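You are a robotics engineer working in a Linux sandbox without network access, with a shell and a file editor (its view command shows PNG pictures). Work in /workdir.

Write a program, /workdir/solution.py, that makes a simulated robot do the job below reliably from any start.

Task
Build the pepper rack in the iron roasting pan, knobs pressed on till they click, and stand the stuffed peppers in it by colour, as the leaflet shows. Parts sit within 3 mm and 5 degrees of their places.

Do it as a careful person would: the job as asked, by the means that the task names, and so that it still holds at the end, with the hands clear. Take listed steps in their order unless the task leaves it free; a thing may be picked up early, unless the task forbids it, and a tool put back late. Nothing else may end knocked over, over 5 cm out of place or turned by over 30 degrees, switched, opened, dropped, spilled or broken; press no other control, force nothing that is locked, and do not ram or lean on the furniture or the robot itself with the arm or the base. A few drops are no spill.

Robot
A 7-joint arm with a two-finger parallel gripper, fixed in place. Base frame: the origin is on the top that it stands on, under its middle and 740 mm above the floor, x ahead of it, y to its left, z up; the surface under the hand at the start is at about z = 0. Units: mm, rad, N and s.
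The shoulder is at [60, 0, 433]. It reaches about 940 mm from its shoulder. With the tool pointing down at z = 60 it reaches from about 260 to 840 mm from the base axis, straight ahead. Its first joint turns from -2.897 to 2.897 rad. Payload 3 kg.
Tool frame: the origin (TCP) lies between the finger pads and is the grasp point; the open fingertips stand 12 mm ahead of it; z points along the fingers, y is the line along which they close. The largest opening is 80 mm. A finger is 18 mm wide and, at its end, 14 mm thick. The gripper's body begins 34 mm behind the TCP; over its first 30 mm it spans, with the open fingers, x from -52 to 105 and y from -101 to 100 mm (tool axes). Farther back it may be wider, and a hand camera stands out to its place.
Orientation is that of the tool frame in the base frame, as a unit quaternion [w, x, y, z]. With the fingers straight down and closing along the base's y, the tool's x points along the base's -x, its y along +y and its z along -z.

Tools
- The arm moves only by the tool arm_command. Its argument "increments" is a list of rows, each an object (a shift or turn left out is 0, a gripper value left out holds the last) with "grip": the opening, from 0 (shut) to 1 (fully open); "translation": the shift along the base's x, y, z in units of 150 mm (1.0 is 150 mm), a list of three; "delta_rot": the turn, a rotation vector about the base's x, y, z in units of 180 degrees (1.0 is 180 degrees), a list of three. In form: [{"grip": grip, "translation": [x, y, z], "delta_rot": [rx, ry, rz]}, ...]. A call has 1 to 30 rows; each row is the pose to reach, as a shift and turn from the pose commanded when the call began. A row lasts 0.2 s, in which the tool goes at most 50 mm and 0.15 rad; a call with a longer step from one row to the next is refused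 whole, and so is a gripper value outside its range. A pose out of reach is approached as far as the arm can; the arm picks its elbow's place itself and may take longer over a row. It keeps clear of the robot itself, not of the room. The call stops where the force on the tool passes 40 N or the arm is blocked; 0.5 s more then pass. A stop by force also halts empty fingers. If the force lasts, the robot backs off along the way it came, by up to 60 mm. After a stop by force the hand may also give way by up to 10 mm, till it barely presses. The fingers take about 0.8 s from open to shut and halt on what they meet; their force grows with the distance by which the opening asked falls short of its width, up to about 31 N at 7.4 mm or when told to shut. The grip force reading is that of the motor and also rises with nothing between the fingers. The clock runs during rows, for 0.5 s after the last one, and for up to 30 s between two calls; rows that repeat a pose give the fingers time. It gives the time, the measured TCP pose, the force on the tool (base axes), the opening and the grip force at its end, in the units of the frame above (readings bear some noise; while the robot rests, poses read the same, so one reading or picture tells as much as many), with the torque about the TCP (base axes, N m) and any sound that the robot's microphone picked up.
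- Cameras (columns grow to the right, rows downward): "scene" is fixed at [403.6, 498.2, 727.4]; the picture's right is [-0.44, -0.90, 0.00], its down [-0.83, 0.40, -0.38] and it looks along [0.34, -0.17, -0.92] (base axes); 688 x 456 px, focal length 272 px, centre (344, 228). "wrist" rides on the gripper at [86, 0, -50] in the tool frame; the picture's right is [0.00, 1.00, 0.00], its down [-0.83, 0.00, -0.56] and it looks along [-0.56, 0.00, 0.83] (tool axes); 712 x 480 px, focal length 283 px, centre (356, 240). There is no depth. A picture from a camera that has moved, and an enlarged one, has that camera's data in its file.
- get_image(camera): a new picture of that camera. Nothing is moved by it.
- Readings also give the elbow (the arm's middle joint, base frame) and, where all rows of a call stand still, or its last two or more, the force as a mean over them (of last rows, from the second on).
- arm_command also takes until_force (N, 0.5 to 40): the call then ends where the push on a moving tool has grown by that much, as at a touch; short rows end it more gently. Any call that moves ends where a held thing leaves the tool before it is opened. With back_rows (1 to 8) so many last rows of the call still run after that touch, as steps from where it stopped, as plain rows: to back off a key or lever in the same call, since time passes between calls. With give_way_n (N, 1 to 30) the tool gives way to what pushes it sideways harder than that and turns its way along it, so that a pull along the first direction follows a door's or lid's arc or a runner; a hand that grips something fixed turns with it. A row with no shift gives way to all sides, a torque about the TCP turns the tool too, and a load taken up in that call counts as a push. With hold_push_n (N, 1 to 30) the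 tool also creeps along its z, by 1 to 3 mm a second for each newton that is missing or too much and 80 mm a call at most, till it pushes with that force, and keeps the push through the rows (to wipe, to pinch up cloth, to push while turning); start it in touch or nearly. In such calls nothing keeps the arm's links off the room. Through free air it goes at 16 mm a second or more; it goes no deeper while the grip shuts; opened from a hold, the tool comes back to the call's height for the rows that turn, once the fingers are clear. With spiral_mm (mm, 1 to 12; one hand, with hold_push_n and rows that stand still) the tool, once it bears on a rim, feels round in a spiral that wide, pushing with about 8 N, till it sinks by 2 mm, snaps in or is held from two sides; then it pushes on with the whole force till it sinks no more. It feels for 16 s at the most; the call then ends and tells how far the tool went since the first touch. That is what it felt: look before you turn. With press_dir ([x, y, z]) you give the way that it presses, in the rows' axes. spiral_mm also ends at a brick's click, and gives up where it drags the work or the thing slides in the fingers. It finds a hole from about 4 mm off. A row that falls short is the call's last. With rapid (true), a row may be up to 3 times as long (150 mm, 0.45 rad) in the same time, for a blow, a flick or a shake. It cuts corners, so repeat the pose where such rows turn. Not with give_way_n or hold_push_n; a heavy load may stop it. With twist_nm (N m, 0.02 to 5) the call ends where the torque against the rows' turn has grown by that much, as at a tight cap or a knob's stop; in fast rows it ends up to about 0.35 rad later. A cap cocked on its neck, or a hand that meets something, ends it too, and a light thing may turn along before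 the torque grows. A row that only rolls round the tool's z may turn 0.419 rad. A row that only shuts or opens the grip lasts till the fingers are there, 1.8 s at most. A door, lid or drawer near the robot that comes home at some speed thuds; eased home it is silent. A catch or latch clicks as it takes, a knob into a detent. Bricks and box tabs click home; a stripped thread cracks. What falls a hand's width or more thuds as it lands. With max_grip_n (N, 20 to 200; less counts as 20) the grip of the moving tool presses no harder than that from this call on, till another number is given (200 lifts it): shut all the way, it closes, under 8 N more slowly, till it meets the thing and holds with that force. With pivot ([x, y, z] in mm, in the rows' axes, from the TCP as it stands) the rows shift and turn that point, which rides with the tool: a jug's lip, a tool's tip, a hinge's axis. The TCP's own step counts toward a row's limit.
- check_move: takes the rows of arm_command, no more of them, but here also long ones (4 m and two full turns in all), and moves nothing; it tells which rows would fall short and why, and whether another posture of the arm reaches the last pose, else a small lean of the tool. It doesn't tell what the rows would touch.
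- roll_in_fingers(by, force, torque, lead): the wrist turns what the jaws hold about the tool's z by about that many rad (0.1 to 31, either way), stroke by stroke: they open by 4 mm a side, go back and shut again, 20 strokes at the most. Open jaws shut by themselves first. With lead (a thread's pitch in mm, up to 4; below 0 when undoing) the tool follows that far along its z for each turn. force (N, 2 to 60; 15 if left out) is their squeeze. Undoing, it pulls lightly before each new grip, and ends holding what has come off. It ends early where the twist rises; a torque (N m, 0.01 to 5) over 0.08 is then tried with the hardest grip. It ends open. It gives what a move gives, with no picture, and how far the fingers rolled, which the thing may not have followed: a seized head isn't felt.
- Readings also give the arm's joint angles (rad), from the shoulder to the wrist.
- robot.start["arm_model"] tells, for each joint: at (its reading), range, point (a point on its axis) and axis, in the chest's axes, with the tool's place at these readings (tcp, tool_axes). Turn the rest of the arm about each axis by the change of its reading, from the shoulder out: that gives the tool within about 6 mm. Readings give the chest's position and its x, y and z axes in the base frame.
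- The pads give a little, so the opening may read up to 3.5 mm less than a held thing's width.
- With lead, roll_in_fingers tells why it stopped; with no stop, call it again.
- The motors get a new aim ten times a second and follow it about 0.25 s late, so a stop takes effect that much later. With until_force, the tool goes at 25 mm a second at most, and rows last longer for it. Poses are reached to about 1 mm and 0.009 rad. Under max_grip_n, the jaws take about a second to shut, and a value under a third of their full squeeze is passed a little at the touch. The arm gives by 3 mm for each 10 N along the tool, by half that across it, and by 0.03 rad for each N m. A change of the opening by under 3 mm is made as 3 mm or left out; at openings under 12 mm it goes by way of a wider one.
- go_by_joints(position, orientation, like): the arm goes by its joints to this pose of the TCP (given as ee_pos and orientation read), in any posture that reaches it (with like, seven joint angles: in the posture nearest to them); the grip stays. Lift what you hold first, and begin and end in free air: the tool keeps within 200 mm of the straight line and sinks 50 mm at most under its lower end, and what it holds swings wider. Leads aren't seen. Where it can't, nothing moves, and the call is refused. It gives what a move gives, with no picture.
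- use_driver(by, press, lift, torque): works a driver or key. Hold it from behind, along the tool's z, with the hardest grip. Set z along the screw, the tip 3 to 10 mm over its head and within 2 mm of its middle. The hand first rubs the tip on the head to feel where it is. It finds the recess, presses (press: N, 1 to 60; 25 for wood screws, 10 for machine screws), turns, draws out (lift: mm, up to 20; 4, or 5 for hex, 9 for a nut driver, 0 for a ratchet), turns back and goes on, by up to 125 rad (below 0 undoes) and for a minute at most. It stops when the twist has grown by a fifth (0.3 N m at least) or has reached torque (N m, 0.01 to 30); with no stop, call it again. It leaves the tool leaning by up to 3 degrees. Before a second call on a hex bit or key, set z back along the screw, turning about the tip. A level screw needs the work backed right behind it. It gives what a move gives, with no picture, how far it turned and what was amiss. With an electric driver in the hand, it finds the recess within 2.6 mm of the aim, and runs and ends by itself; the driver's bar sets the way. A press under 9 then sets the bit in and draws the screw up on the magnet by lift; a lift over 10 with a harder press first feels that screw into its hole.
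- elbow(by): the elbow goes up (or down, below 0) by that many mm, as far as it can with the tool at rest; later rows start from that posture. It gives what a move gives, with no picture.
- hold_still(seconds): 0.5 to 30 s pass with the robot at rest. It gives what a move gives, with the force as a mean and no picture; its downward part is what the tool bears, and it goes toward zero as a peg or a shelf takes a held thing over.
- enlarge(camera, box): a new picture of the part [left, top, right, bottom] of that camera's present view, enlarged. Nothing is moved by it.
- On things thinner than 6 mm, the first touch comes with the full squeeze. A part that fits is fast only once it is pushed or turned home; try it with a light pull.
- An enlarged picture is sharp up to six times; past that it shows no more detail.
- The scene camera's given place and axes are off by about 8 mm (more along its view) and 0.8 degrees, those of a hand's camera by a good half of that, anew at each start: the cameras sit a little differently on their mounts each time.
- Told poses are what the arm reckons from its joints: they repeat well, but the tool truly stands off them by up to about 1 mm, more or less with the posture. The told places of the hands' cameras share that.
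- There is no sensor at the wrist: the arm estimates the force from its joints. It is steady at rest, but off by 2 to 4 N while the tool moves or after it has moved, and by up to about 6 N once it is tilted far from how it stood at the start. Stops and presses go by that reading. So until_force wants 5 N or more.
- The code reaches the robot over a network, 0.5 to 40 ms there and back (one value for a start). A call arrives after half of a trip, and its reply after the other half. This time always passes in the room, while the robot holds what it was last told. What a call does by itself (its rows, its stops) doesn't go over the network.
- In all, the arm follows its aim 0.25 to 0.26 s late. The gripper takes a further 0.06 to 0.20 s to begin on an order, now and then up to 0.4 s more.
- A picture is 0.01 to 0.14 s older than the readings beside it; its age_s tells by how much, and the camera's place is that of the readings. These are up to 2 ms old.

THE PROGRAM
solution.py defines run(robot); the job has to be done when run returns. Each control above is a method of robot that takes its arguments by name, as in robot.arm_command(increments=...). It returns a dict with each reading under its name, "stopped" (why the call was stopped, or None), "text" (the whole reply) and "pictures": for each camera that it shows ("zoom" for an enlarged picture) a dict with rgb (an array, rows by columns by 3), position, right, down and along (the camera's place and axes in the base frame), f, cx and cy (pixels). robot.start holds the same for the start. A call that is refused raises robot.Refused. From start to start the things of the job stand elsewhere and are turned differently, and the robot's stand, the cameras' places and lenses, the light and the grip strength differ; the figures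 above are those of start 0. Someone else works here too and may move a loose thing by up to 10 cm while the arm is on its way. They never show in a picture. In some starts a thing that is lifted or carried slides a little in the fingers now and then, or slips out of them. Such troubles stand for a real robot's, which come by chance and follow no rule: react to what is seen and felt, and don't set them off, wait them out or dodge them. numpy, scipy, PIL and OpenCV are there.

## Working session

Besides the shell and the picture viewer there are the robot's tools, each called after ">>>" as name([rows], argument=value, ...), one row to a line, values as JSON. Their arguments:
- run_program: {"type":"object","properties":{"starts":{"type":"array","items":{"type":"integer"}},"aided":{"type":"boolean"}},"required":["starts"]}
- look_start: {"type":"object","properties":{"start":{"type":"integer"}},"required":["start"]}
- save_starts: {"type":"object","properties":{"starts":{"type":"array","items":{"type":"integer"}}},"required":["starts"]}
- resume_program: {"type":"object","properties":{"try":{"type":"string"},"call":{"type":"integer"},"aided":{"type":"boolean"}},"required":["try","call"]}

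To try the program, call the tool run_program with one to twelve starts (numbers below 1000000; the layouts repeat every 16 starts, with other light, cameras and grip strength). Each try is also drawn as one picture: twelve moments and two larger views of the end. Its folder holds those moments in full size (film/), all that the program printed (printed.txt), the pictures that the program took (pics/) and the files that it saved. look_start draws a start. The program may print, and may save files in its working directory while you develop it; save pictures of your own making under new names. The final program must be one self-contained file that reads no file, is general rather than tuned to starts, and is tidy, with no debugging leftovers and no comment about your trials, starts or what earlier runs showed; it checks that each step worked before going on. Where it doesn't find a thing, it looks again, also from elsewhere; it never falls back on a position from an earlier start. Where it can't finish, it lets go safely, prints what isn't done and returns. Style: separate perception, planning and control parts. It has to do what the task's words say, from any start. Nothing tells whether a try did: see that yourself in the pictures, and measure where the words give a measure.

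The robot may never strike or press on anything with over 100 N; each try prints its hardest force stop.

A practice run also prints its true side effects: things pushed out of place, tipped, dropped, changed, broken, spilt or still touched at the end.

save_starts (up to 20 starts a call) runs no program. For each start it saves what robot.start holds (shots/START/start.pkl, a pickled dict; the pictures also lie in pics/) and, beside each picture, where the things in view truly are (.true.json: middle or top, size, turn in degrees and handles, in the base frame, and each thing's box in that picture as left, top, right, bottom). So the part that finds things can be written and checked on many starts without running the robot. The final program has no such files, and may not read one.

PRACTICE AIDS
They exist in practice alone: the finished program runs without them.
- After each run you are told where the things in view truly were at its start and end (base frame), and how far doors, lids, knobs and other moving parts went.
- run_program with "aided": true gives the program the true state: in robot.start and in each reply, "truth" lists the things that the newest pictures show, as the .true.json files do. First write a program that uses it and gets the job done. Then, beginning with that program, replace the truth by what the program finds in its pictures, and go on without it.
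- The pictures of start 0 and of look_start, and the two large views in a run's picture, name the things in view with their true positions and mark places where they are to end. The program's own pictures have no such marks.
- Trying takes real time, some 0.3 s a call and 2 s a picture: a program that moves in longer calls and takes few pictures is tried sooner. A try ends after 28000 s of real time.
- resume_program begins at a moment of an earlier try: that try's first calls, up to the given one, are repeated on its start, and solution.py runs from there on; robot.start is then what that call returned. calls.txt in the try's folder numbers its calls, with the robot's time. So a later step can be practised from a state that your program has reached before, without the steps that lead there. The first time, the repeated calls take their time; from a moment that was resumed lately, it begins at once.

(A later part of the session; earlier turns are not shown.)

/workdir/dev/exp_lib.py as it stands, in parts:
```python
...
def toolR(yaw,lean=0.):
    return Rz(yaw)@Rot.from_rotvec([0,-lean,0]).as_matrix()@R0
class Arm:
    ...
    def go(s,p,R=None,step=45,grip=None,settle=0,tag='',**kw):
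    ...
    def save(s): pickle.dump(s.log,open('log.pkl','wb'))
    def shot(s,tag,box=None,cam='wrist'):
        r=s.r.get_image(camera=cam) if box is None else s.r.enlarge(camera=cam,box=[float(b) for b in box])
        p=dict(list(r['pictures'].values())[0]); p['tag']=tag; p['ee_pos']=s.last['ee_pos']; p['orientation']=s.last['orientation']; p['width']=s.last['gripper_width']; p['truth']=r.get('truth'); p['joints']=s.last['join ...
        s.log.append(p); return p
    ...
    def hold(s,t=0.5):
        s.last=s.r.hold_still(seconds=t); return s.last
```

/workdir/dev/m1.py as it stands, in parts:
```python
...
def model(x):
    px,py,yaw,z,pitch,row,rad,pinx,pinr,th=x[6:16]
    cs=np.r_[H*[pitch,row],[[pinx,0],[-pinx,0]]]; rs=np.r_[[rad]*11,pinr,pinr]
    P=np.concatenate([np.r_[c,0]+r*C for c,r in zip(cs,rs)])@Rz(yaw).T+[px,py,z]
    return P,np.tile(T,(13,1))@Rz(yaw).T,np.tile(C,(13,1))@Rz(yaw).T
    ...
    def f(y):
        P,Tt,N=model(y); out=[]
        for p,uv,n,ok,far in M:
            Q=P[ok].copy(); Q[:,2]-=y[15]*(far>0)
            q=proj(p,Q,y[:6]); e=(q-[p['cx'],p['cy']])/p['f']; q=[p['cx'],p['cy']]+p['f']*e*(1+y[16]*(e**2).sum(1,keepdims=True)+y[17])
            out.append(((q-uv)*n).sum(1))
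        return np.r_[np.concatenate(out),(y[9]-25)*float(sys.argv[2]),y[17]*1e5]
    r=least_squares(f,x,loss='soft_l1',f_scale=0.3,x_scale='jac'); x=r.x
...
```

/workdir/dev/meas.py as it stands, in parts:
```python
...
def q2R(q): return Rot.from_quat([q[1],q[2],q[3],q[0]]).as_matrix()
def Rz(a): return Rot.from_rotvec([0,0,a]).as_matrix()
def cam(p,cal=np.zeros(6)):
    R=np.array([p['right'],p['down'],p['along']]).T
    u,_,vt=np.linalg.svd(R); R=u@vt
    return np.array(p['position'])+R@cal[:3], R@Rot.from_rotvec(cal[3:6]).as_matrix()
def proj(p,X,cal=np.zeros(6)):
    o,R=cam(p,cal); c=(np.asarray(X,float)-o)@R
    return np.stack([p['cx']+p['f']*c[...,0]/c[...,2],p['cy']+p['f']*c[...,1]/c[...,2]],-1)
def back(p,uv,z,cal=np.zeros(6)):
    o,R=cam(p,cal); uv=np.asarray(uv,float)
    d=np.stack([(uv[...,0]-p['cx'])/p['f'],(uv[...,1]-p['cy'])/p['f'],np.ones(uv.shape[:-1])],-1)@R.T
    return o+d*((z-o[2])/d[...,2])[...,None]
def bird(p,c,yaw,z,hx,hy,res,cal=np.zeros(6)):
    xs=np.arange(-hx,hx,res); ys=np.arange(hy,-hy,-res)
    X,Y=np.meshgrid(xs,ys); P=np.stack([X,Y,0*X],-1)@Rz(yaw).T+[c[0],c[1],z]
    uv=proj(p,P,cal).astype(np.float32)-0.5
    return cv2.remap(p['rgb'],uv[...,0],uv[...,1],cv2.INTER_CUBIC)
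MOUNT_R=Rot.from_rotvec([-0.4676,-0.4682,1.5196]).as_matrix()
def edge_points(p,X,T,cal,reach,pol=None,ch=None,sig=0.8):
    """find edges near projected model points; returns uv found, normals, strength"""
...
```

View /workdir/m0.png

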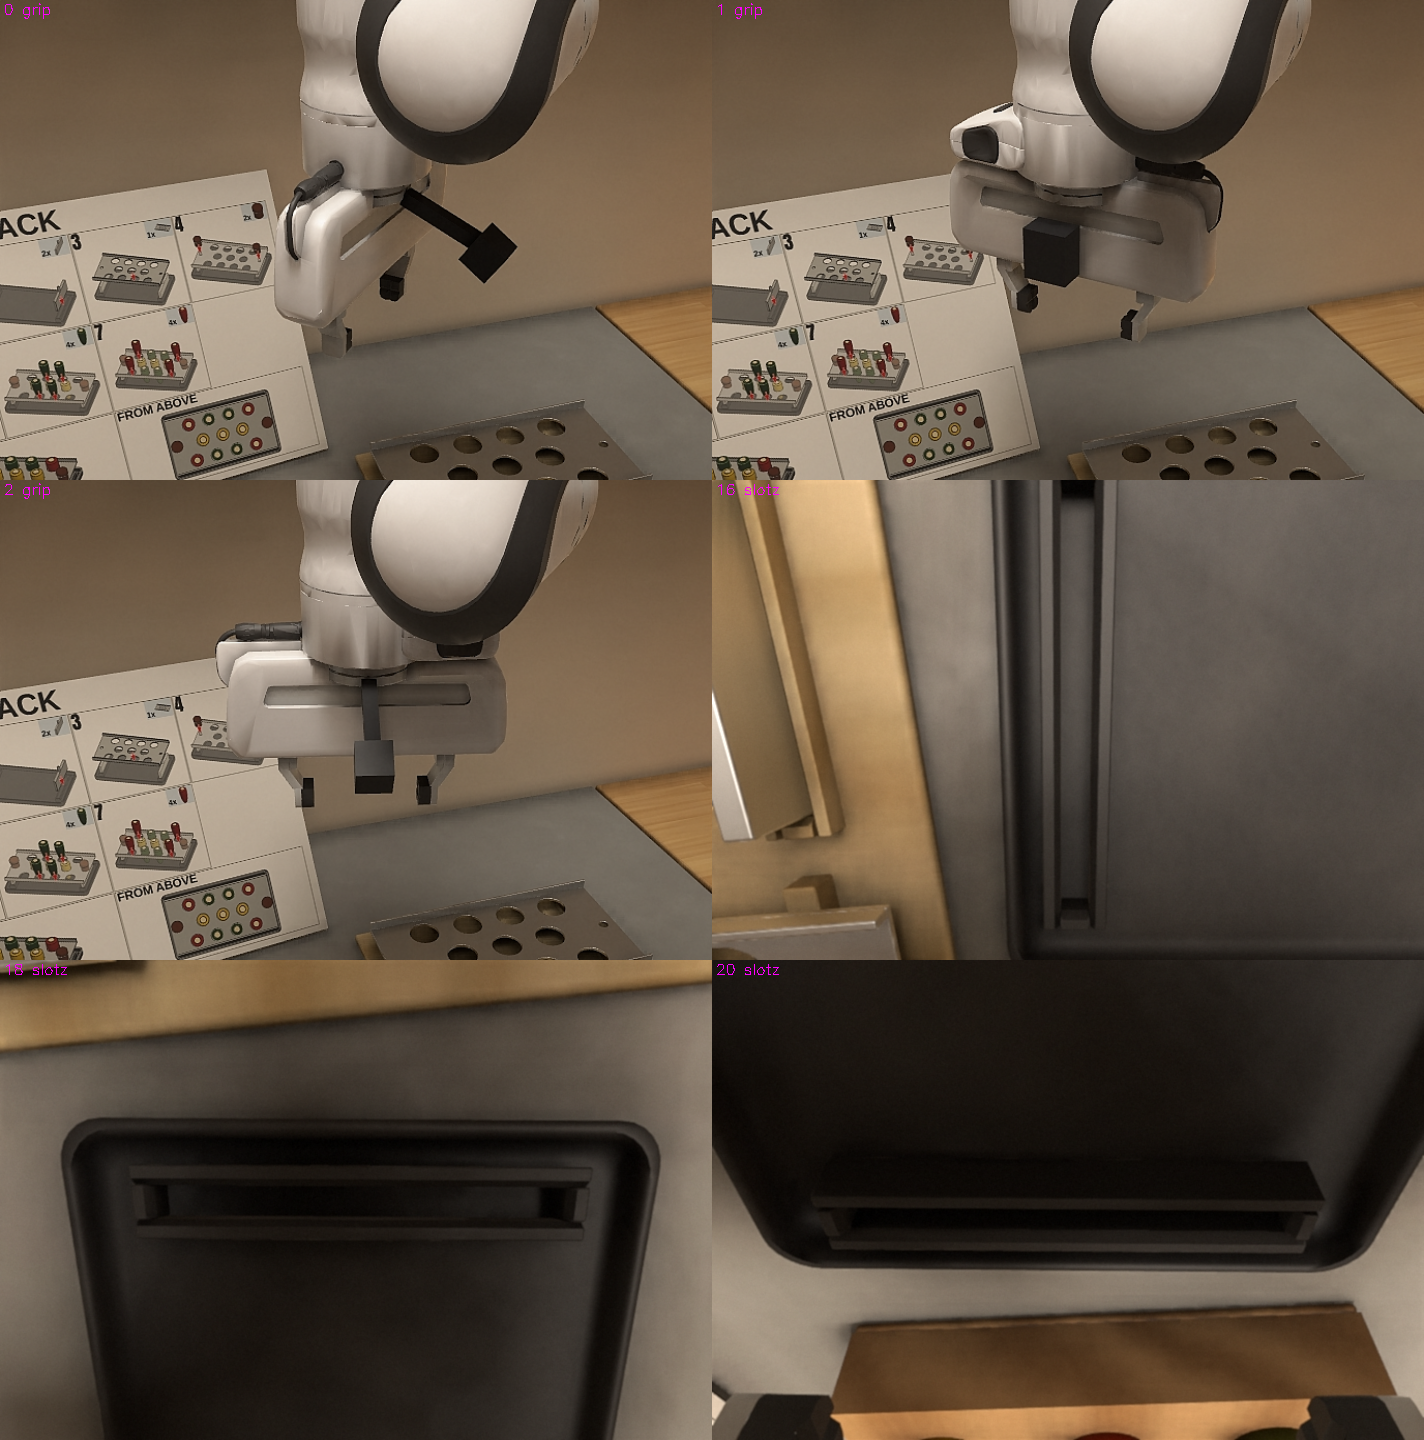

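View /workdir/m1.png

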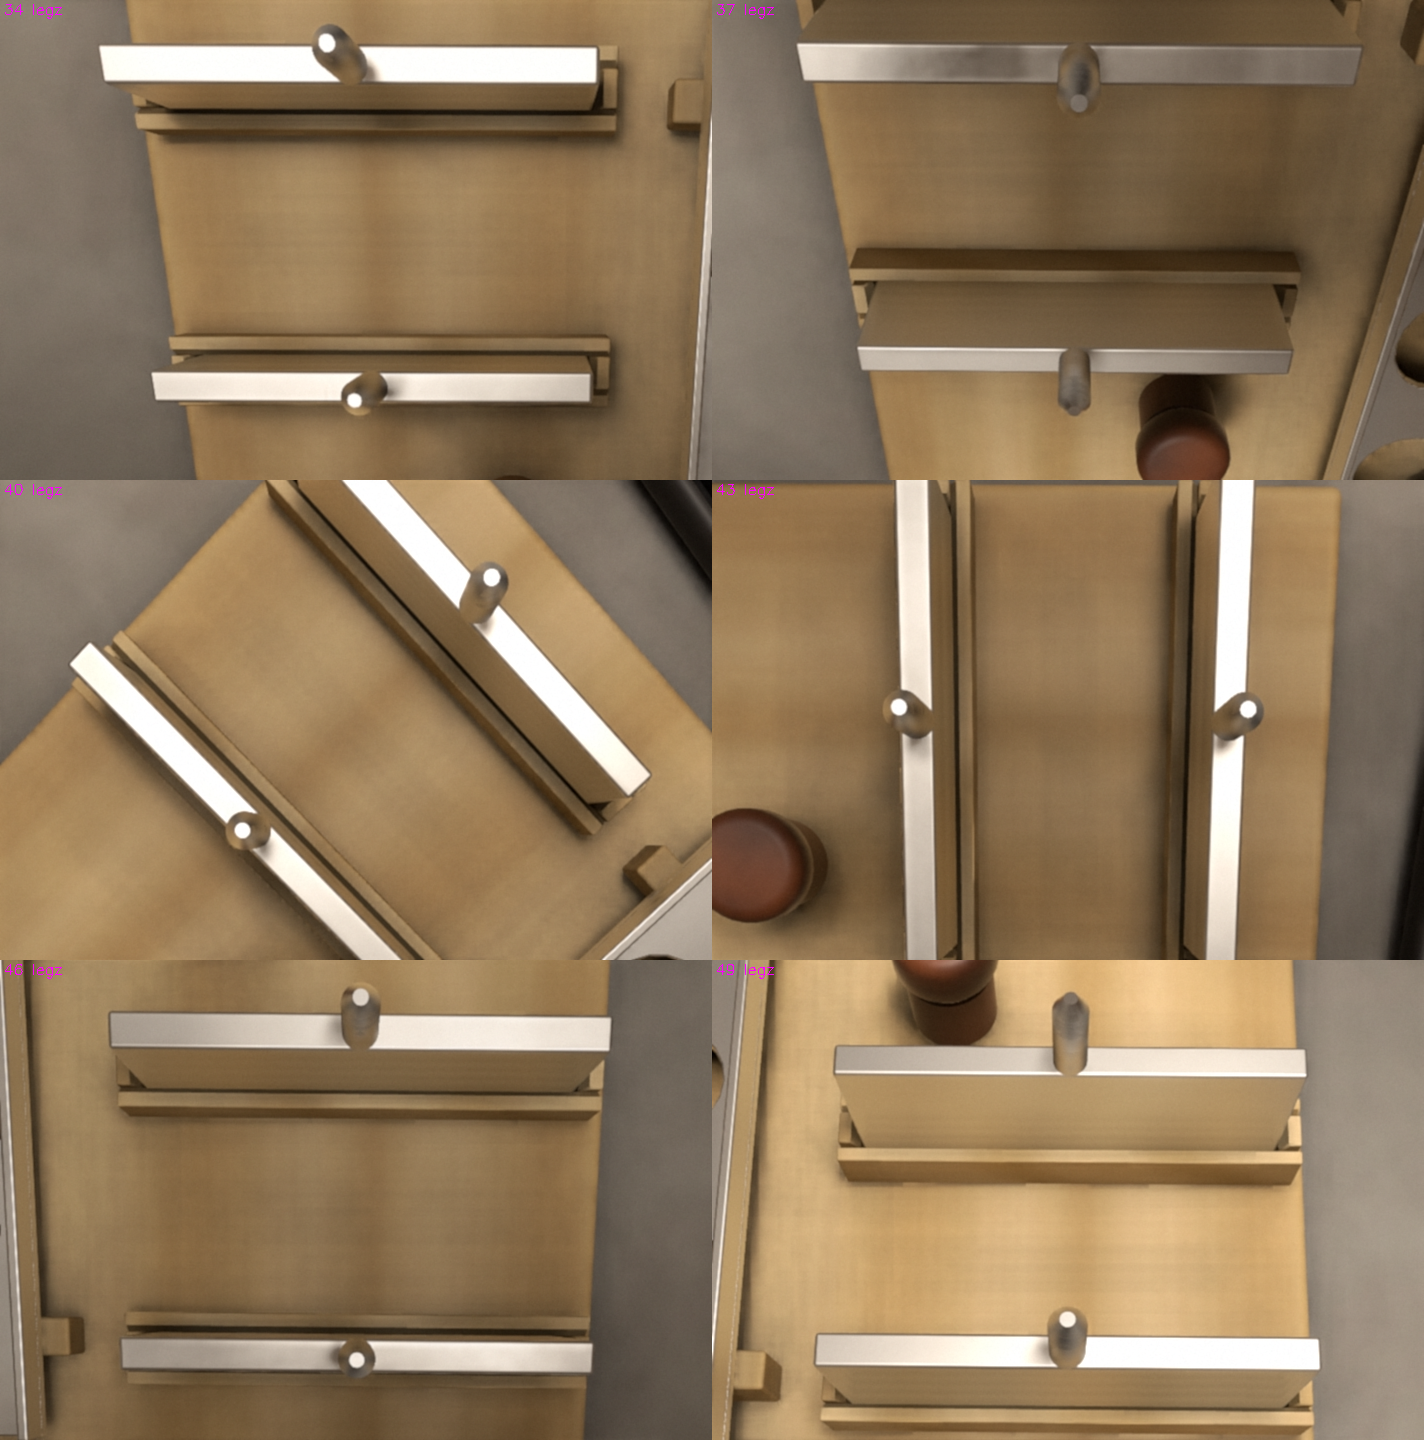

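```bash
cd /workdir; sed -i 's/(y\[9\]-25)\*float(sys.argv\[2\]),y\[17\]\*1e5\]/(y[9]-25)*float(sys.argv[2]),y[17]*1e5,(y[10]-50)*1e4]/' dev/m1.py; sed -i '2a np.set_printoptions(suppress=True,linewidth=200)' dev/m1.py; python3 dev/m1.py runs/005_start4/log.pkl 0.01 | head -4;  python3 dev/m1.py runs/004_start0/log.pkl 0.01 | head -4
cat > dev/m2.py <<'E'
import sys; sys.path.insert(0,'dev')
from meas import *
np.set_printoptions(suppress=True,linewidth=200)
L=pickle.load(open('runs/005_start4/log.pkl','rb')); cal=np.load('runs/005_start4/log.pkl.cal.npy')
def rrect(a,b,r,z,n=24):
    P=[];T=[]
    for sx,sy,a0 in((1,1,0),(-1,1,1),(-1,-1,2),(1,-1,3)):
        for t in (a0+np.array([.25,.5,.75]))*np.pi/2:
            P.append([sx*(a-r)+r*np.cos(t),sy*(b-r)+r*np.sin(t),z]);T.append([-np.sin(t),np.cos(t),0])
    for t in np.linspace(-.95,.95,n):
        for s in(1,-1):
            P.append([t*(a-r),s*b,z]);T.append([-s,0,0]);P.append([s*a,t*(b-r),z]);T.append([0,s,0])
    return np.array(P),np.array(T)
def fit(V,model,x,reaches,ch=None,sig=0.8,prior=None):
    for reach in reaches:
        M=[]
        for p in V:
            P,T=model(x,p); uv,n,b,ok=edge_points(p,P,T,cal,reach,ch=ch); M.append((p,uv[ok],n[ok],ok))
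        def f(y): return np.r_[np.concatenate([((proj(p,model(y,p)[0][ok],cal)-uv)*n).sum(1) for p,uv,n,ok in M]),(y-x)*0.01]
        r=least_squares(f,x,loss='cauchy',f_scale=0.5,x_scale='jac'); x=r.x
    print(np.round(x,3),np.median(abs(r.fun)))
    k=0
    for p,uv,n,ok in M:
        e=r.fun[k:k+len(uv)]; k+=len(uv); P,T=model(x,p); A=np.c_[T[ok,1],-T[ok,0]]; sc=np.linalg.norm(P.mean(0)-p['position'])/p['f']; g=abs(e)<2
        if g.sum()>5: print('  ',p['tag'],len(uv),np.round(np.median(abs(e)),3),np.round(np.linalg.lstsq(np.c_[A,np.ones(len(A))][g],e[g]*sc,rcond=None)[0],3))
    return x
if __name__=='__main__':
    def pan(x,p):
        P,T=rrect(x[3],x[4],x[5],x[6]); R=Rz(x[2]); P=P@R.T+[x[0],x[1],0]; T=T@R.T
        d=P-cam(p,cal)[0]; n=np.cross(d,T); n/=np.linalg.norm(n,axis=1,keepdims=True); N=np.c_[T[:,1],-T[:,0],0*T[:,0]]
        n*=np.sign((n*N).sum(1))[:,None]
        return P-x[7]*N+x[7]*n,T
    x=fit([p for p in L if p['tag'] in('pan','panz')],pan,np.array([531,133,np.radians(-140),135,80,12,18,2.]),(6,3,2.5,2),ch=np.array([1,1,1.])/1.7*(-1))
    np.save('dev/panx.npy',x)
    def leg(x,p):
        out=[]
        for k in (0,3):
            P,T=rrect(x[6],x[7],0.01,x[8]); P=P[12:];T=T[12:]; g=abs(P[:,1])>10; R=Rz(x[k+2]); out.append((P[g]@R.T+[x[k],x[k+1],0],T[g]@R.T))
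        return np.r_[out[0][0],out[1][0]],np.r_[out[0][1],out[1][1]]
    a=np.radians(-135)
    x=fit([p for p in L if p['tag'] in('legz',)],leg,np.array([361,28,a,312,-22,a,4,55,50.]),(12,6,3,2.5,2),ch=np.array([0,0,1.]))
E
python3 dev/m2.py
```

```text
[  -1.3468   -0.9573    2.7729   -0.0049    0.0009   -0.0014  392.2336 -153.8693   -2.3592   25.       50.       44.       15.4     114.        4.8       2.        0.        0.    ]
[  -1.2402   -1.0985    3.3118   -0.0047    0.0025   -0.008   392.2706 -153.8713   -2.3523   24.3663   50.       44.0025   15.5943  114.1659    4.9209    0.0946    0.0015   -0.    ] -134.77919695470794 0.3081412685844156
[  -1.2379   -1.1039    3.3111   -0.0047    0.0024   -0.0075  392.2692 -153.8678   -2.3528   24.3735   50.       44.0012   15.5943  114.1598    4.9248    0.0917    0.0014   -0.    ] -134.803004530041 0.30976585490790093
[  -1.2389   -1.1079    3.2995   -0.0047    0.0022   -0.007   392.2697 -153.869    -2.3533   24.3791   50.       44.0018   15.5928  114.162     4.922     0.079     0.0013   -0.    ] -134.8361769754423 0.30611432675401246
[  -2.576    -1.3811   -4.9216    0.0018   -0.0122   -0.0056  392.9579 -153.5636   -2.3593   25.       50.       44.       15.4     114.        4.8       2.        0.        0.    ]
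[  -9.1511   11.5296  -33.6883   -0.0029    0.0624   -0.1788  392.9144 -153.4388   -2.1703   56.7486   50.       44.0109   15.6148  114.2354    5.0289    0.7076   -0.0004    0.    ] -124.34749633821227 0.20402369752126448
[  -8.9587   11.0189  -32.7806   -0.0031    0.0603   -0.1742  392.917  -153.4427   -2.1753   55.7012   50.       44.008    15.6137  114.2326    5.0209    0.6743   -0.0003    0.    ] -124.63456097703728 0.20561371463163558
[  -8.8138   11.0363  -32.9014   -0.003     0.0589   -0.1711  392.9171 -153.4436   -2.1787   55.813    50.       44.0093   15.6148  114.2374    5.0225    0.6841   -0.0003    0.    ] -124.832641008649 0.2082103896228416
[491.502  98.893  -2.443  82.39   78.638 -18.089  16.736   0.911] 0.1603298617206786
   panz 35 0.23 [-0.072  0.086  0.033]
   panz 16 0.687 [ 0.16  -0.191  0.048]
   panz 11 0.12 [-0.022  0.026  0.029]
   pan 11 0.262 [-0.885 -0.402 -0.436]
   panz 21 0.17 [ 0.019 -0.023  0.03 ]
   pan 14 0.141 [ 0.005  0.172 -0.149]
   panz 50 0.081 [-0.027  0.035 -0.036]Traceback (most recent call last):
  File "/workdir/dev/m2.py", line 41, in <module>
    x=fit([p for p in L if p['tag'] in('legz',)],leg,np.array([361,28,a,312,-22,a,4,55,50.]),(12,6,3,2.5,2),ch=np.array([0,0,1.]))
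  File "/workdir/dev/m2.py", line 20, in fit
    r=least_squares(f,x,loss='cauchy',f_scale=0.5,x_scale='jac'); x=r.x
    return func(*args, **kwargs)
    result = trf(vector_fun.fun, vector_fun.jac, x0, f0, J0, lb, ub, ftol, xtol,
                 gtol, max_nfev, x_scale, loss_function, tr_solver,
                 tr_options.copy(), verbose, callback=callback_wrapped)
    return trf_no_bounds(
        fun, jac, x0, f0, J0, ftol, xtol, gtol, max_nfev, x_scale,
        loss_function, tr_solver, tr_options, verbose, callback=callback)
    f_new = fun(x_new)
    self._update_fun()
    ~~~~~~~~~~~~~~~~^^
    self.f = self.fun_wrapped(xp_copy(self.x))
             ~~~~~~~~~~~~~~~~^^^^^^^^^^^^^^^^^
    return np.atleast_1d(self.fun(x))
                         ~~~~~~~~^^^
    return self.f(x, *self.args, **self.kwargs)
           ~~~~~~^^^^^^^^^^^^^^^^^^^^^^^^^^^^^^
  File "/workdir/dev/m2.py", line 19, in f
    def f(y): return np.r_[np.concatenate([((proj(p,model(y,p)[0][ok],cal)-uv)*n).sum(1) for p,uv,n,ok in M]),(y-x)*0.01]
                                                    ~~~~~~~~~~~~~^^^^
IndexError: boolean index did not match indexed array along axis 0; size of axis is 184 but size of corresponding boolean axis is 176
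```

```bash
cd /workdir; sed -i 's|/1.7\*(-1)|/1.7|; s|ch=np.array(\[0,0,1.\])|ch=np.array([0,0,-1.])|; s|g=abs(P\[:,1\])>10;|g=abs(rrect(4,55,0.01,0)[0][12:,1])>10;|' dev/m2.py; python3 dev/m2.py
```

```text
[530.943 131.885  -2.443 134.665  79.787  12.22   17.112  -0.03 ] 0.25331303317087106
   pan 68 0.169 [-0.145  0.098 -0.043]
   panz 46 0.214 [-0.294 -0.135 -0.077]
   pan 69 0.579 [ 0.336 -0.04   0.272]
   panz 36 0.761 [ 0.173 -0.207  0.157]
   pan 82 0.283 [0.307 0.124 0.265]
   panz 57 0.169 [-0.125 -0.097  0.128]
   pan 92 0.214 [ 0.009 -0.148 -0.083]
   panz 24 0.233 [ 0.08  -0.23  -0.153]
   pan 82 0.224 [-0.095 -0.134  0.133]
   panz 47 0.379 [-0.13   0.042 -0.066]
   pan 75 0.209 [ 0.092  0.293 -0.101]
   panz 65 0.451 [ 0.168  0.282 -0.043]
[360.71   26.842  -2.354 311.389 -22.764  -2.354   3.369  54.263  47.858] 0.4627841988411302
   legz 175 0.824 [ 0.369  0.172 -0.021]
   legz 176 0.308 [ 0.135  0.021 -0.025]
   legz 113 0.321 [-0.058  0.121 -0.016]
   legz 76 0.109 [ 64.36  -64.048   0.005]
   legz 162 1.235 [-0.313  0.132  0.01 ]
   legz 176 0.472 [-0.186 -0.007 -0.083]
```

```bash
cd /workdir; cat > dev/m3.py <<'E'
import sys,json; sys.path.insert(0,'dev')
from meas import *
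np.set_printoptions(suppress=True,linewidth=200,precision=1)
ims=[]
for s in range(16):
    d=pickle.load(open(f'shots/{s}/start.pkl','rb')); T=json.load(open(f'shots/{s}/pics/000_scene.true.json'))['things']
    pe=[t for t in T if 'pepper' in t['name']]; a=np.radians(pe[0]['yaw']); R=Rz(a)
    o=np.r_[pe[0]['centre'][:2],0]+R@[384,20,0]
    loc=lambda t:np.r_[(R.T@(np.array(t['centre'])-o))[:2],(t['yaw']-pe[0]['yaw']+180)%360-180]
    print(s,'base',(R.T@-o)[:2],'pan',loc(T[0]),'plate',loc(T[3]),'knob',loc(T[-1])[:2],'hand',R.T@(np.array(d['ee_pos'])-o), 'cam',R.T@(d['pictures']['scene']['position']-o))
    b=bird(d['pictures']['scene'],o,a,0,550,440,2.5); ims.append(b)
cv2.imwrite('m0.png',np.vstack([np.hstack(ims[i:i+4]) for i in range(0,16,4)])[:,:,::-1])
E
python3 dev/m3.py
```

```text
0 base [ 465.2 -249.8] pan [-26.9  26.   -1. ] plate [295.5 136.3   0. ] knob [324.5  -1.6] hand [ -22.6 -291.3  254.7] cam [-172.4 -316.7  727.4]
1 base [ 115.2 -250.5] pan [-14.2  13.2  -2. ] plate [294.8 135.6   0. ] knob [333.7   7.6] hand [-267.1  -39.   336. ] cam [426.7 135.6 726.1]
2 base [ 265.1 -250.5] pan [-14.9  29.5  -6. ] plate [304.7 127.1  -3. ] knob [350.  -17.2] hand [236.6 278.9 335. ] cam [-365.  -318.8  729.1]
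3 base [ 164.7 -250.5] pan [-43.9  68.4 -90. ] plate [296.2 117.2   0. ] knob [330.2 -32.7] hand [-126.2   97.4  331.4] cam [476.9 140.2 568.6]
4 base [ 465.2 -249.8] pan [-4.3 31.6 -5. ] plate [295.5 136.3   0. ] knob [304.   18.9] hand [260.6 189.7 310.5] cam [ -41.2 -439.7  571. ]
5 base [  65. -250.] pan [-7. 33.  1.] plate [295. 136.   0.] knob [330. -14.] hand [-316.2   12.4  249.3] cam [-579.8  145.1  569.4]
6 base [ 465.2 -249.8] pan [-5.7 26.   7. ] plate [295.5 136.3   0. ] knob [358.5  19.6] hand [-59.6 -71.5 266.3] cam [ -41.4 -442.5  568.4]
7 base [ 164.7 -250.5] pan [-24.1  20.3  -1. ] plate [294.8 135.6   0. ] knob [330.2 -14.3] hand [218.  231.8 257.2] cam [-467.9 -315.9  728.9]
8 base [ 465.2 -249.8] pan [-31.9  38.   -1. ] plate [301.9 128.5  -2. ] knob [332.3 -22.1] hand [207.6 160.9 312.6] cam [-166.8 -318.1  727.9]
9 base [ 465.2 -249.8] pan [-13.5  39.4  -6. ] plate [292.7 116.5   0. ] knob [333.  -10.1] hand [ 36.  110.6 246. ] cam [-274.8 -419.8  729.4]
10 base [-434.9 -250.5] pan [-9.9 20.3 -1. ] plate [296.2 137.   -1. ] knob [351.4 -39.8] hand [-318.8  258.6  328.3] cam [  73.9 -440.8  730. ]
11 base [ 165. -250.] pan [-36.  54. -76.] plate [295. 136.   0.] knob [330. -14.] hand [-167.7  200.2  316.7] cam [-329.  -198.8  728.5]
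12 base [ 115.2 -250.5] pan [-26.2  83.2   3. ] plate [294.8 135.6   0. ] knob [312.5   9. ] hand [-274.7  -66.   330.5] cam [427.8 139.8 728.4]
13 base [ 465.2 -249.8] pan [-7.8 32.3  4. ] plate [295.5 136.3   0. ] knob [307.6   4. ] hand [ -75.6 -105.1  287. ] cam [-146.  -547.4  729.9]
14 base [ 115.2 -250.5] pan [-19.1  12.5   5. ] plate [294.8 135.6   0. ] knob [330.2 -14.3] hand [-403.2  -39.4  269.2] cam [428.3 139.7 568. ]
15 base [ 165. -250.] pan [-13.  14.   1.] plate [294. 116.   1.] knob [335.  -5.] hand [-318.1   11.5  278. ] cam [807.1 152.4 730.7]
```

View /workdir/m0.png

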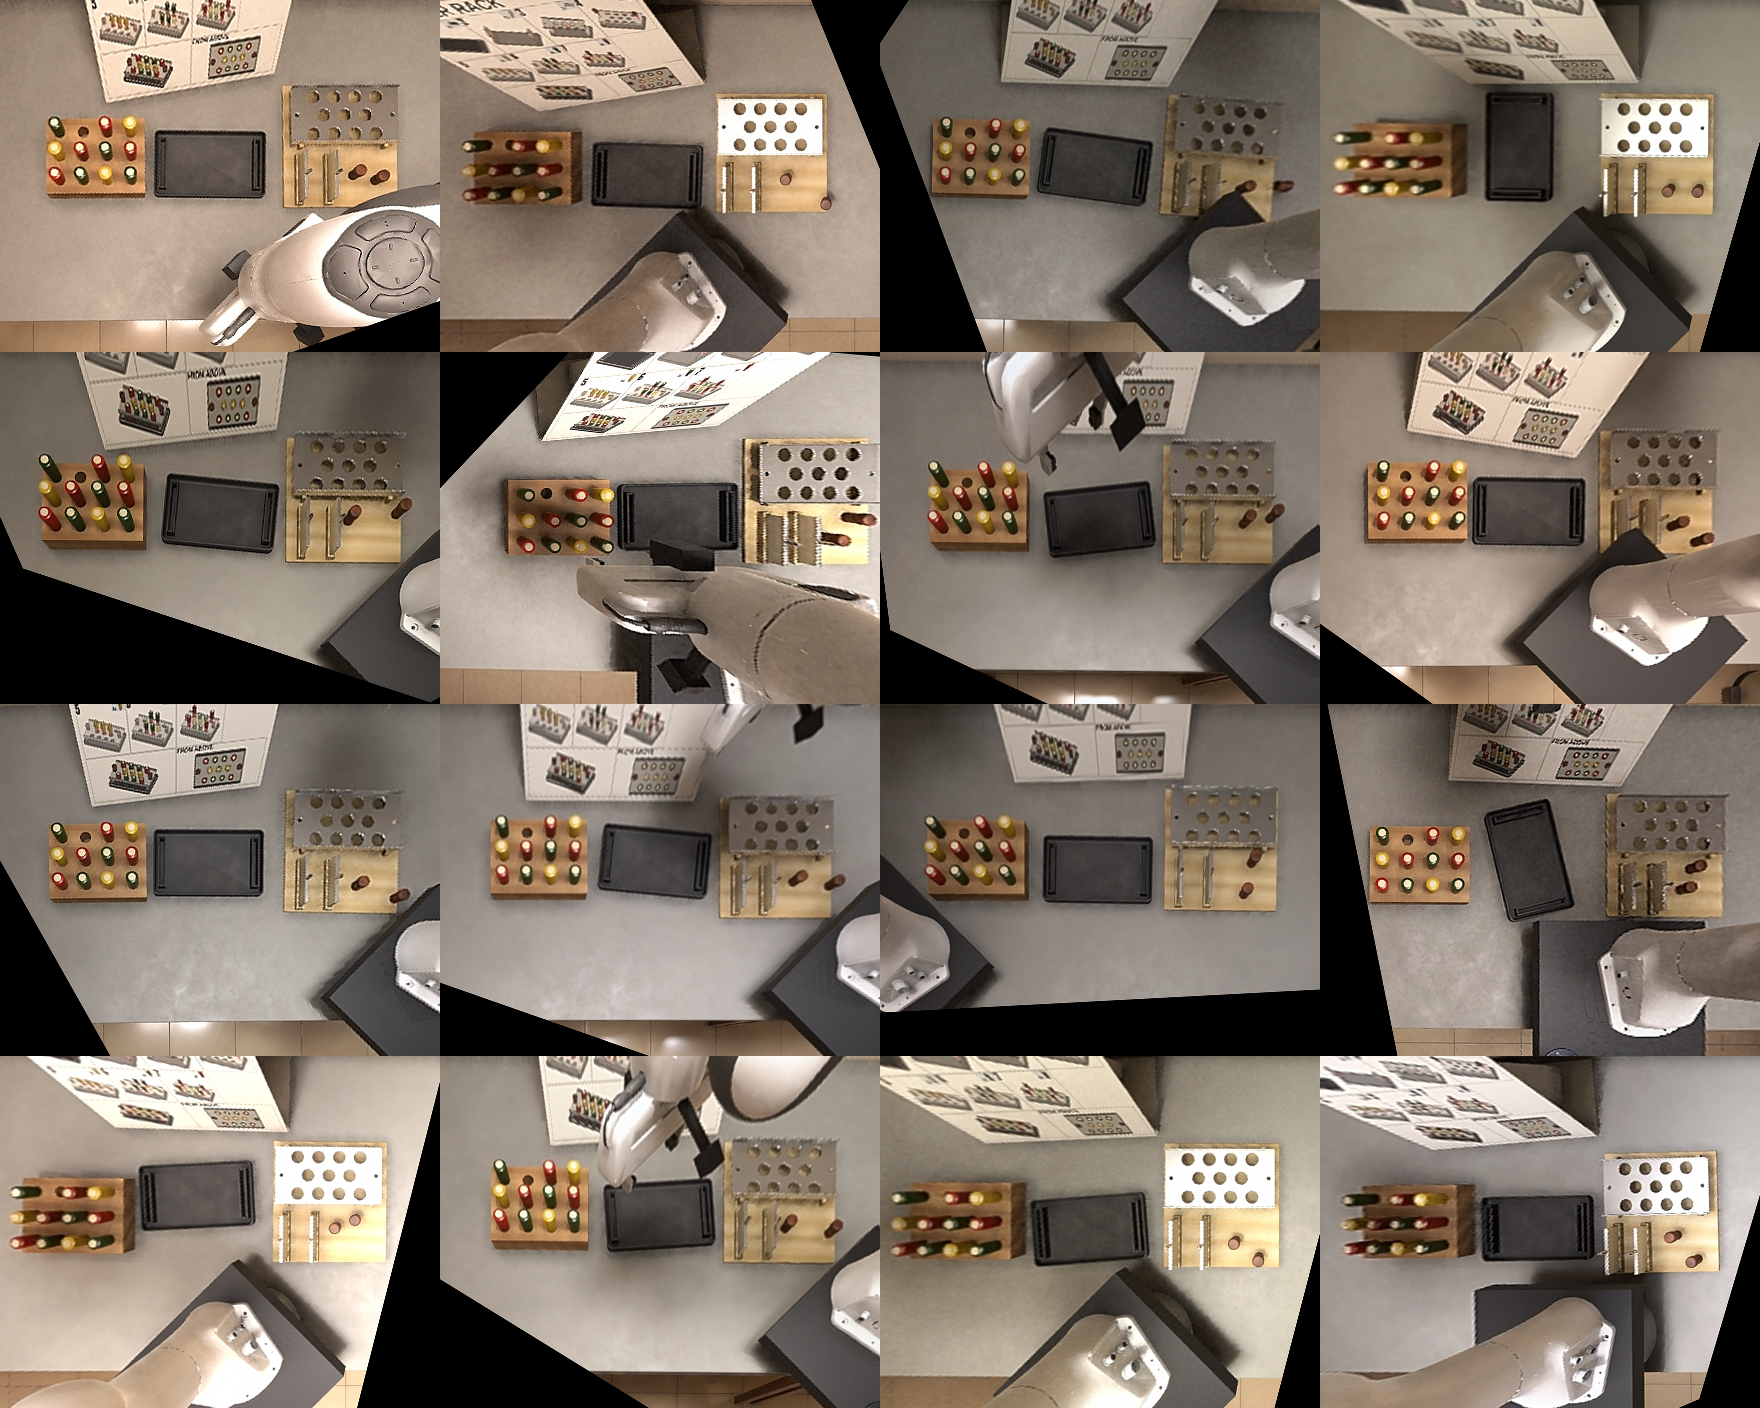

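```bash
cd /workdir; cat > dev/m4.py <<'E'
import sys,json; sys.path.insert(0,'dev')
from meas import *
np.set_printoptions(suppress=True,linewidth=200,precision=2)
p=json.load(open('runs/002_start0/pics/001_zoom.json'))
uv=np.array([(98,31),(649,92),(481,441),(52,384)])+.5
def f(x):
    w,h,t=x[3:6]; P=np.array([[-w,h*np.cos(t),h*np.sin(t)],[w,h*np.cos(t),h*np.sin(t)],[w,0,0],[-w,0,0]])@Rz(x[2]).T+[x[0],x[1],3]
    return (proj(p,P)-uv).ravel()
r=least_squares(f,[700,50,-2.2,210,300,1.]); print(r.x,np.degrees(r.x[5]),r.fun)
ims=[]
for s in (2,7,8,11,12,14,15,13):
    d=pickle.load(open(f'shots/{s}/start.pkl','rb'))
    b=bird(d['pictures']['scene'],[0,0],0,100,300,300,1.5).copy()
    for k in range(-300,300,50):
        cv2.line(b,(int((k+300)/1.5),0),(int((k+300)/1.5),400),(0,255,0) if k else (255,0,0),1); cv2.line(b,(0,int((k+300)/1.5)),(400,int((k+300)/1.5)),(0,255,0) if k else (255,0,0),1)
    ims.append(b)
cv2.imwrite('m0.png',np.vstack([np.hstack(ims[i:i+4]) for i in range(0,8,4)])[:,:,::-1])
# shelf edge: planes through the camera in the table frame
def tab(s):
    d=pickle.load(open(f'shots/{s}/start.pkl','rb')); T=json.load(open(f'shots/{s}/pics/000_scene.true.json'))['things']
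    pe=[t for t in T if 'pepper' in t['name']]; a=np.radians(pe[0]['yaw']); R=Rz(a)
    return d['pictures']['scene'],R,np.r_[pe[0]['centre'][:2],0]+R@[384,20,0]
for s,px,what in ((12,(395,0),'shelf low edge'),(12,(688,355),'shelf low'),(15,(290,55),'low'),(15,(688,445),'low'),(1,(585,0),'low'),(1,(647,456),'low'),(10,(300,2),'low'),(10,(490,45),'bracket tip'),(12,(505,450),'wall foot'),(15,(445,425),'wall foot')):
    p,R,o=tab(s); c=R.T@(p['position']-o); q=R.T@(back(p,px,0)-o); print(s,what,'cam',c,'dy/dz',(q[1]-c[1])/(q[2]-c[2]),q)
E
python3 dev/m4.py
```

```text
[713.75  49.78  -2.18 212.36 302.61   1.04] 59.55341529847067 [ 0.06  0.47  0.05 -0.43 -0.06  0.39 -0.08 -0.42]
12 shelf low edge cam [427.76 139.81 728.4 ] dy/dz -1.197935242192621 [-1674.05  1012.38     0.  ]
12 shelf low cam [427.76 139.81 728.4 ] dy/dz -1.117768801099367 [502.51 953.99   0.  ]
15 low cam [807.1 152.4 730.7] dy/dz -0.8444668958173661 [-3520.21   769.45     0.  ]
15 low cam [807.1 152.4 730.7] dy/dz -0.9863808094744658 [760.52 873.15   0.  ]
1 low cam [426.7  135.63 726.1 ] dy/dz -0.8557630137394978 [-2317.95   757.       0.  ]
1 low cam [426.7  135.63 726.1 ] dy/dz -0.8135145298585752 [260.85 726.33   0.  ]
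10 low cam [  73.85 -440.8   730.  ] dy/dz -8.936460987833327 [-1030.19  6082.82     0.  ]
10 bracket tip cam [  73.85 -440.8   730.  ] dy/dz -4.849683471053178 [1330.21 3099.47    0.  ]
12 wall foot cam [427.76 139.81 728.4 ] dy/dz -0.4132059255056507 [554.9  440.79   0.  ]
15 wall foot cam [807.1 152.4 730.7] dy/dz -0.3841928720645385 [592.   433.13   0.  ]
```

View /workdir/m0.png

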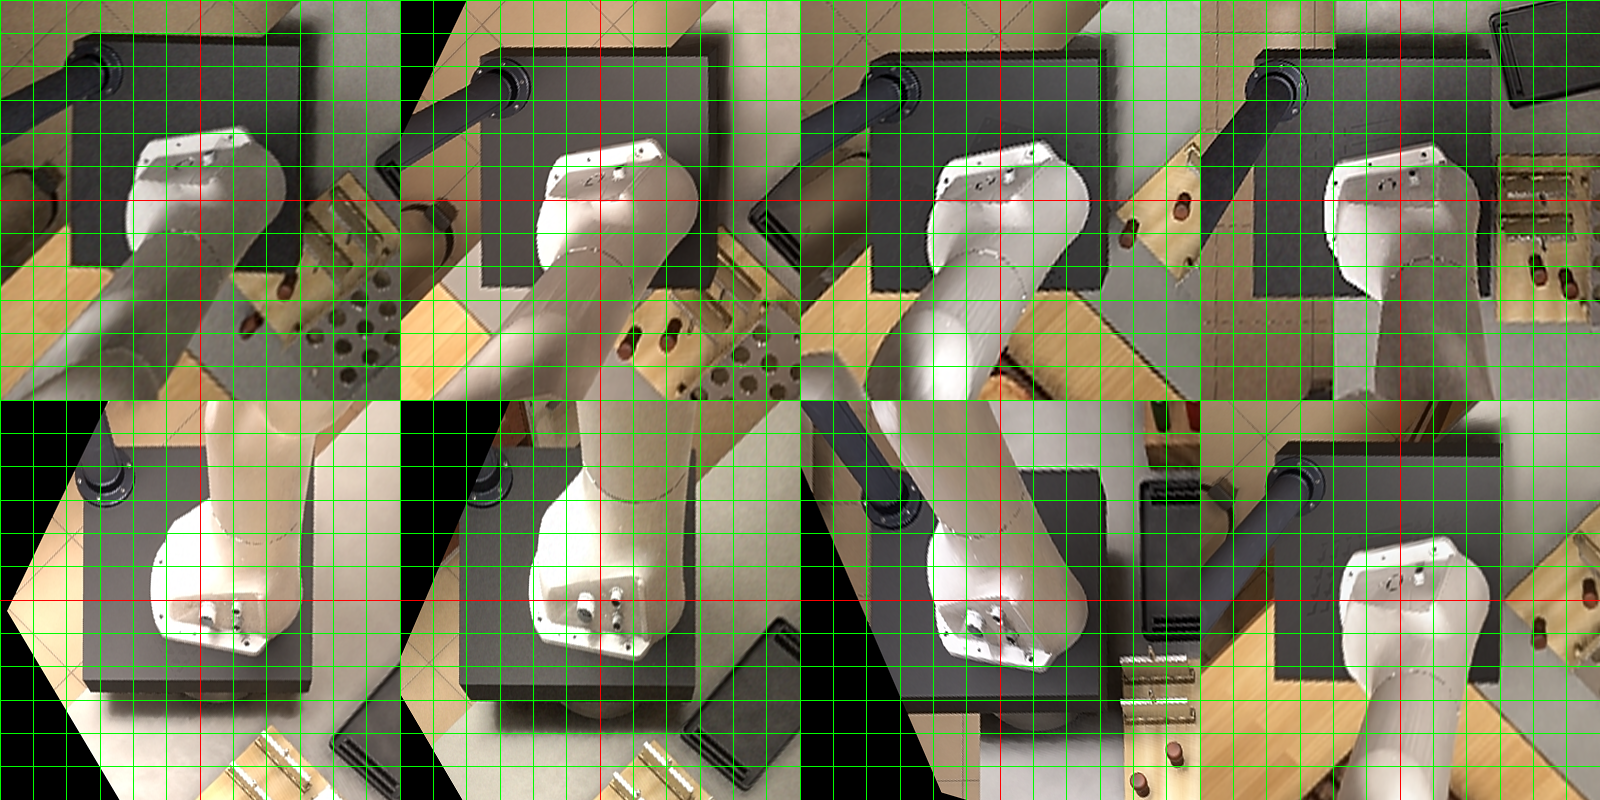

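```bash
cd /workdir; python3 - <<'E'
import sys; sys.path.insert(0,'dev')
from meas import *
np.set_printoptions(suppress=True,linewidth=200,precision=3)
A=[];b=[]
for k,f in enumerate(('runs/004_start0/log.pkl','runs/005_start4/log.pkl')):
    L=[p for p in pickle.load(open(f,'rb')) if p['tag']!='grip']
    A=[];b=[];Rs=[]
    for p in L:
        o,Rc=cam(p); R=Rc@MOUNT_R.T; A.append(np.c_[R,np.eye(3)]); b.append(o-p['ee_pos']); Rs.append(q2R(p['orientation']).T@Rc)
    x=np.linalg.lstsq(np.vstack(A),np.concatenate(b),rcond=None)[0]; print(x,np.std(np.vstack(A)@x-np.concatenate(b)), Rot.from_matrix(Rs).mean().as_matrix().T.ravel()*1000)
for s in range(16):
    d=pickle.load(open(f'shots/{s}/start.pkl','rb')); p=d['pictures']['wrist']; o,Rc=cam(p); R=Rc@MOUNT_R.T
    am=d['arm_model']
    print(s,o-R@[86.4,0,-50.7]-d['ee_pos'],np.array(am['tcp'])+[0,0,433]-d['ee_pos'],d['chest position'],Rot.from_matrix(R@np.array(am['tool_axes'])).as_rotvec()*1000,d['gripper_width'])
E
cat dev/exp_lib.py > solution.py; cat >> solution.py <<'E'
def run(robot):
    a=Arm(robot); d=np.radians
    sc=robot.start['pictures']['scene']
    def szoom(tag,c,k):
        v=np.array(c)-sc['position']; z=v@sc['along']; u=sc['cx']+sc['f']*(v@sc['right'])/z; w=sc['cy']+sc['f']*(v@sc['down'])/z
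        u=np.clip(u,344/k,688-344/k); w=np.clip(w,228/k,456-228/k)
        a.shot(tag,[u-344/k,w-228/k,u+344/k,w+228/k],'scene')
    def txt(r): print('    ',{k:v for k,v in r.items() if k not in('text','truth','pictures','time_s','ee_pos','orientation','chest position','chest axes','elbow','wrist_force','gripper_width','finger_force','stopped')})
    def at(xy,z): return np.r_[xy[:2],z]
    def grip(w,**kw): txt(a.go(a.p,grip=w,settle=1,tag='grip',**kw))
    pan=np.array([530.94,131.89,0]); py=-2.443; Rp=Rz(py)
    for leg,sx in (((360.71,26.84),-114),((311.39,-22.76),114)):
        R=toolR(-2.354+np.pi/2)
        a.go(at(leg,100),R,grip=30,settle=2,tag='hover'); a.shot('leghover')
        a.go(at(leg,40),step=20,settle=2,tag='down'); a.shot('legdown'); grip(0); a.shot('leggrip')
        txt(a.go(at(leg,110),step=15,settle=3,tag='lift')); a.shot('legheld')
        s=pan+Rp@[sx,0,0]
        a.go(at(s,110),toolR(py+np.pi/2),settle=2); a.go(at(s,62),step=20,settle=2); a.shot('legover'); szoom('legover',a.p,5)
        txt(a.go(at(s,30),step=3,settle=2,until_force=10,tag='insert')); a.shot('legin'); szoom('legin',a.p,5)
        grip(24); a.go(at(s,130),step=30,settle=2); a.shot('legdone')
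    pl=np.array([392.27,-153.87,0]); R=toolR(-2.353+np.pi/2)
    a.go(at(pl,130),R,settle=1,grip=80); a.go(at(pl,55),step=20,settle=2,tag='hover'); a.shot('platehover')
    txt(a.go(at(pl,25),step=4,settle=2,until_force=8,tag='down')); grip(0); a.shot('plategrip')
    txt(a.go(at(pl,130),step=12,settle=3,tag='lift')); a.shot('plateheld'); szoom('plateheld',a.p,3)
    a.go(at(pan,130),toolR(py+np.pi/2),step=30,settle=2); a.go(at(pan,75),step=15,settle=2); a.shot('plateover'); szoom('plateover',a.p,3)
    txt(a.go(at(pan,42),step=3,settle=2,until_force=10,tag='insert')); a.shot('platein'); szoom('platein',a.p,3)
    grip(80); txt(a.go(at(pan,150),step=15,settle=2)); a.shot('platedone')
    kn=np.array([303.6,-77,0]); a.go(at(kn,150),toolR(d(-45))); a.go(at(kn,70),settle=2,grip=50); a.shot('knobhover')
    a.go(at(kn,32),step=10,settle=2); grip(0); a.shot('knobgrip'); txt(a.go(at(kn,130),step=15,settle=3)); a.shot('knobheld')
    a.go([350,200,300],toolR(d(25))); a.hold(); szoom('knobheld',a.p,6);  szoom('hand',a.p+[0,0,50],2.5)
    s=pan+Rp@[114,0,0]; a.go(at(s,130),toolR(py+np.pi/2)); a.go(at(s,95),step=15,settle=2); a.shot('knobover')
    txt(a.go(at(s,62),step=2,settle=2,until_force=10,tag='insert')); a.shot('knobin')
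    txt(a.go(at(s,56),step=1,settle=2,until_force=20,tag='press')); a.shot('knobin'); szoom('knobin',a.p,5)
    grip(50); a.go(at(s,150),step=30,settle=2); a.shot('knobdone')
    pe=np.array([683.4,357.4,0]); a.go(at(pe,150),toolR(0)); a.go(at(pe,100),settle=2,grip=42); a.shot('pephover')
    a.go(at(pe,68),step=10,settle=2); grip(0,max_grip_n=20); a.shot('pepgrip'); txt(a.go(at(pe,170),step=15,settle=3)); a.shot('pepheld')
    a.go([350,200,300],toolR(d(25))); a.hold(); szoom('pepheld',a.p+[0,0,-20],6); a.shot('pepheld')
    a.go(at(pan,170),toolR(py+np.pi/2)); a.go(at(pan,120),step=15,settle=2); a.shot('pepover')
    txt(a.go(at(pan,64),step=4,settle=2,until_force=6,tag='insert')); a.shot('pepin')
    grip(40); a.go(at(pan,200),step=30,settle=2); a.shot('pepdone'); szoom('done',pan,3)
    a.save()
E
```

```text
[ 86.293   0.106 -50.437  -0.416  -0.544   0.281] 0.12938351981982632 [  -0.187 1000.       0.731 -826.969    0.256 -562.247 -562.247   -0.709  826.969]
[ 86.131   0.031 -50.256  -0.27   -0.61    0.404] 0.15469975950445772 [  -0.626 1000.      -0.312 -826.965   -0.693 -562.253 -562.253   -0.094  826.966]
0 [-0.273 -0.467  0.246] [0.1 0.  0.1] [0.0, -0.2, 433.0] [-0.56  -0.132 -0.459] 80.2
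1 [ 0.821 -0.719 -0.434] [0.  0.1 0.3] [-0.1, -0.1, 433.1] [-1.204 -1.201  0.233] 79.9
2 [-0.483  0.673  0.059] [0.  0.1 0. ] [-0.0, -0.1, 432.9] [1.001 0.73  0.844] 80.1
3 [ 0.683  0.184 -0.128] [ 0.2  0.1 -0.2] [-0.0, -0.0, 433.0] [ 1.992  0.528 -0.477] 79.9
4 [ 0.114 -0.511 -0.246] [ 0.1  0.1 -0.1] [0.0, -0.1, 432.8] [ 0.554  0.587 -0.955] 80.0
5 [ 0.751  0.082 -0.013] [ 0.1 -0.4  0. ] [-0.2, -0.1, 432.8] [-0.115 -1.003  0.956] 80.2
6 [ 0.114 -0.738 -0.046] [-0.1 -0.1  0. ] [-0.1, -0.1, 433.0] [ 1.599  1.387 -0.898] 79.9
7 [0.858 0.024 0.129] [0.1 0.3 0.1] [-0.2, 0.1, 432.9] [ 0.293  0.727 -0.692] 79.9
8 [ 0.569 -0.528  0.148] [0.2 0.  0.1] [-0.2, 0.0, 433.0] [ 0.192  0.206 -1.116] 80.0
9 [-0.489 -0.476  0.39 ] [-0.2  0.1  0.3] [0.1, 0.1, 433.0] [-0.432 -0.296  0.346] 79.9
10 [ 0.627 -0.719 -0.054] [0.  0.1 0. ] [0.0, 0.0, 433.0] [ 0.111 -0.232  0.21 ] 79.9
11 [-0.103  0.02  -0.204] [ 0.1 -0.2 -0.1] [0.0, 0.1, 433.1] [-0.009 -0.15   0.15 ] 80.1
12 [-0.601 -0.368 -0.172] [-0.1  0.1  0.1] [-0.1, 0.0, 432.9] [ 0.893  1.991 -2.292] 79.9
13 [ 1.127 -0.22   0.246] [0.  0.3 0.1] [-0.0, -0.1, 432.9] [ 0.813  0.468 -0.882] 80.0
14 [ 0.728  0.255 -0.122] [0.  0.2 0.1] [0.0, 0.1, 433.1] [ 1.083  0.609 -1.076] 80.0
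15 [1.401 0.203 0.203] [ 0.2 -0.1  0.1] [-0.1, -0.0, 433.0] [ 0.995 -0.532  0.662] 80.0
```

```bash
cd /workdir; sed -i 's/def at(xy,z): return np.r_\[xy\[:2\],z\]/def at(xy,z): return np.r_[xy[:2],z]+[0.27,0.6,0]/' solution.py; cp solution.py dev/exp3.py
```

```text
(no output)
```

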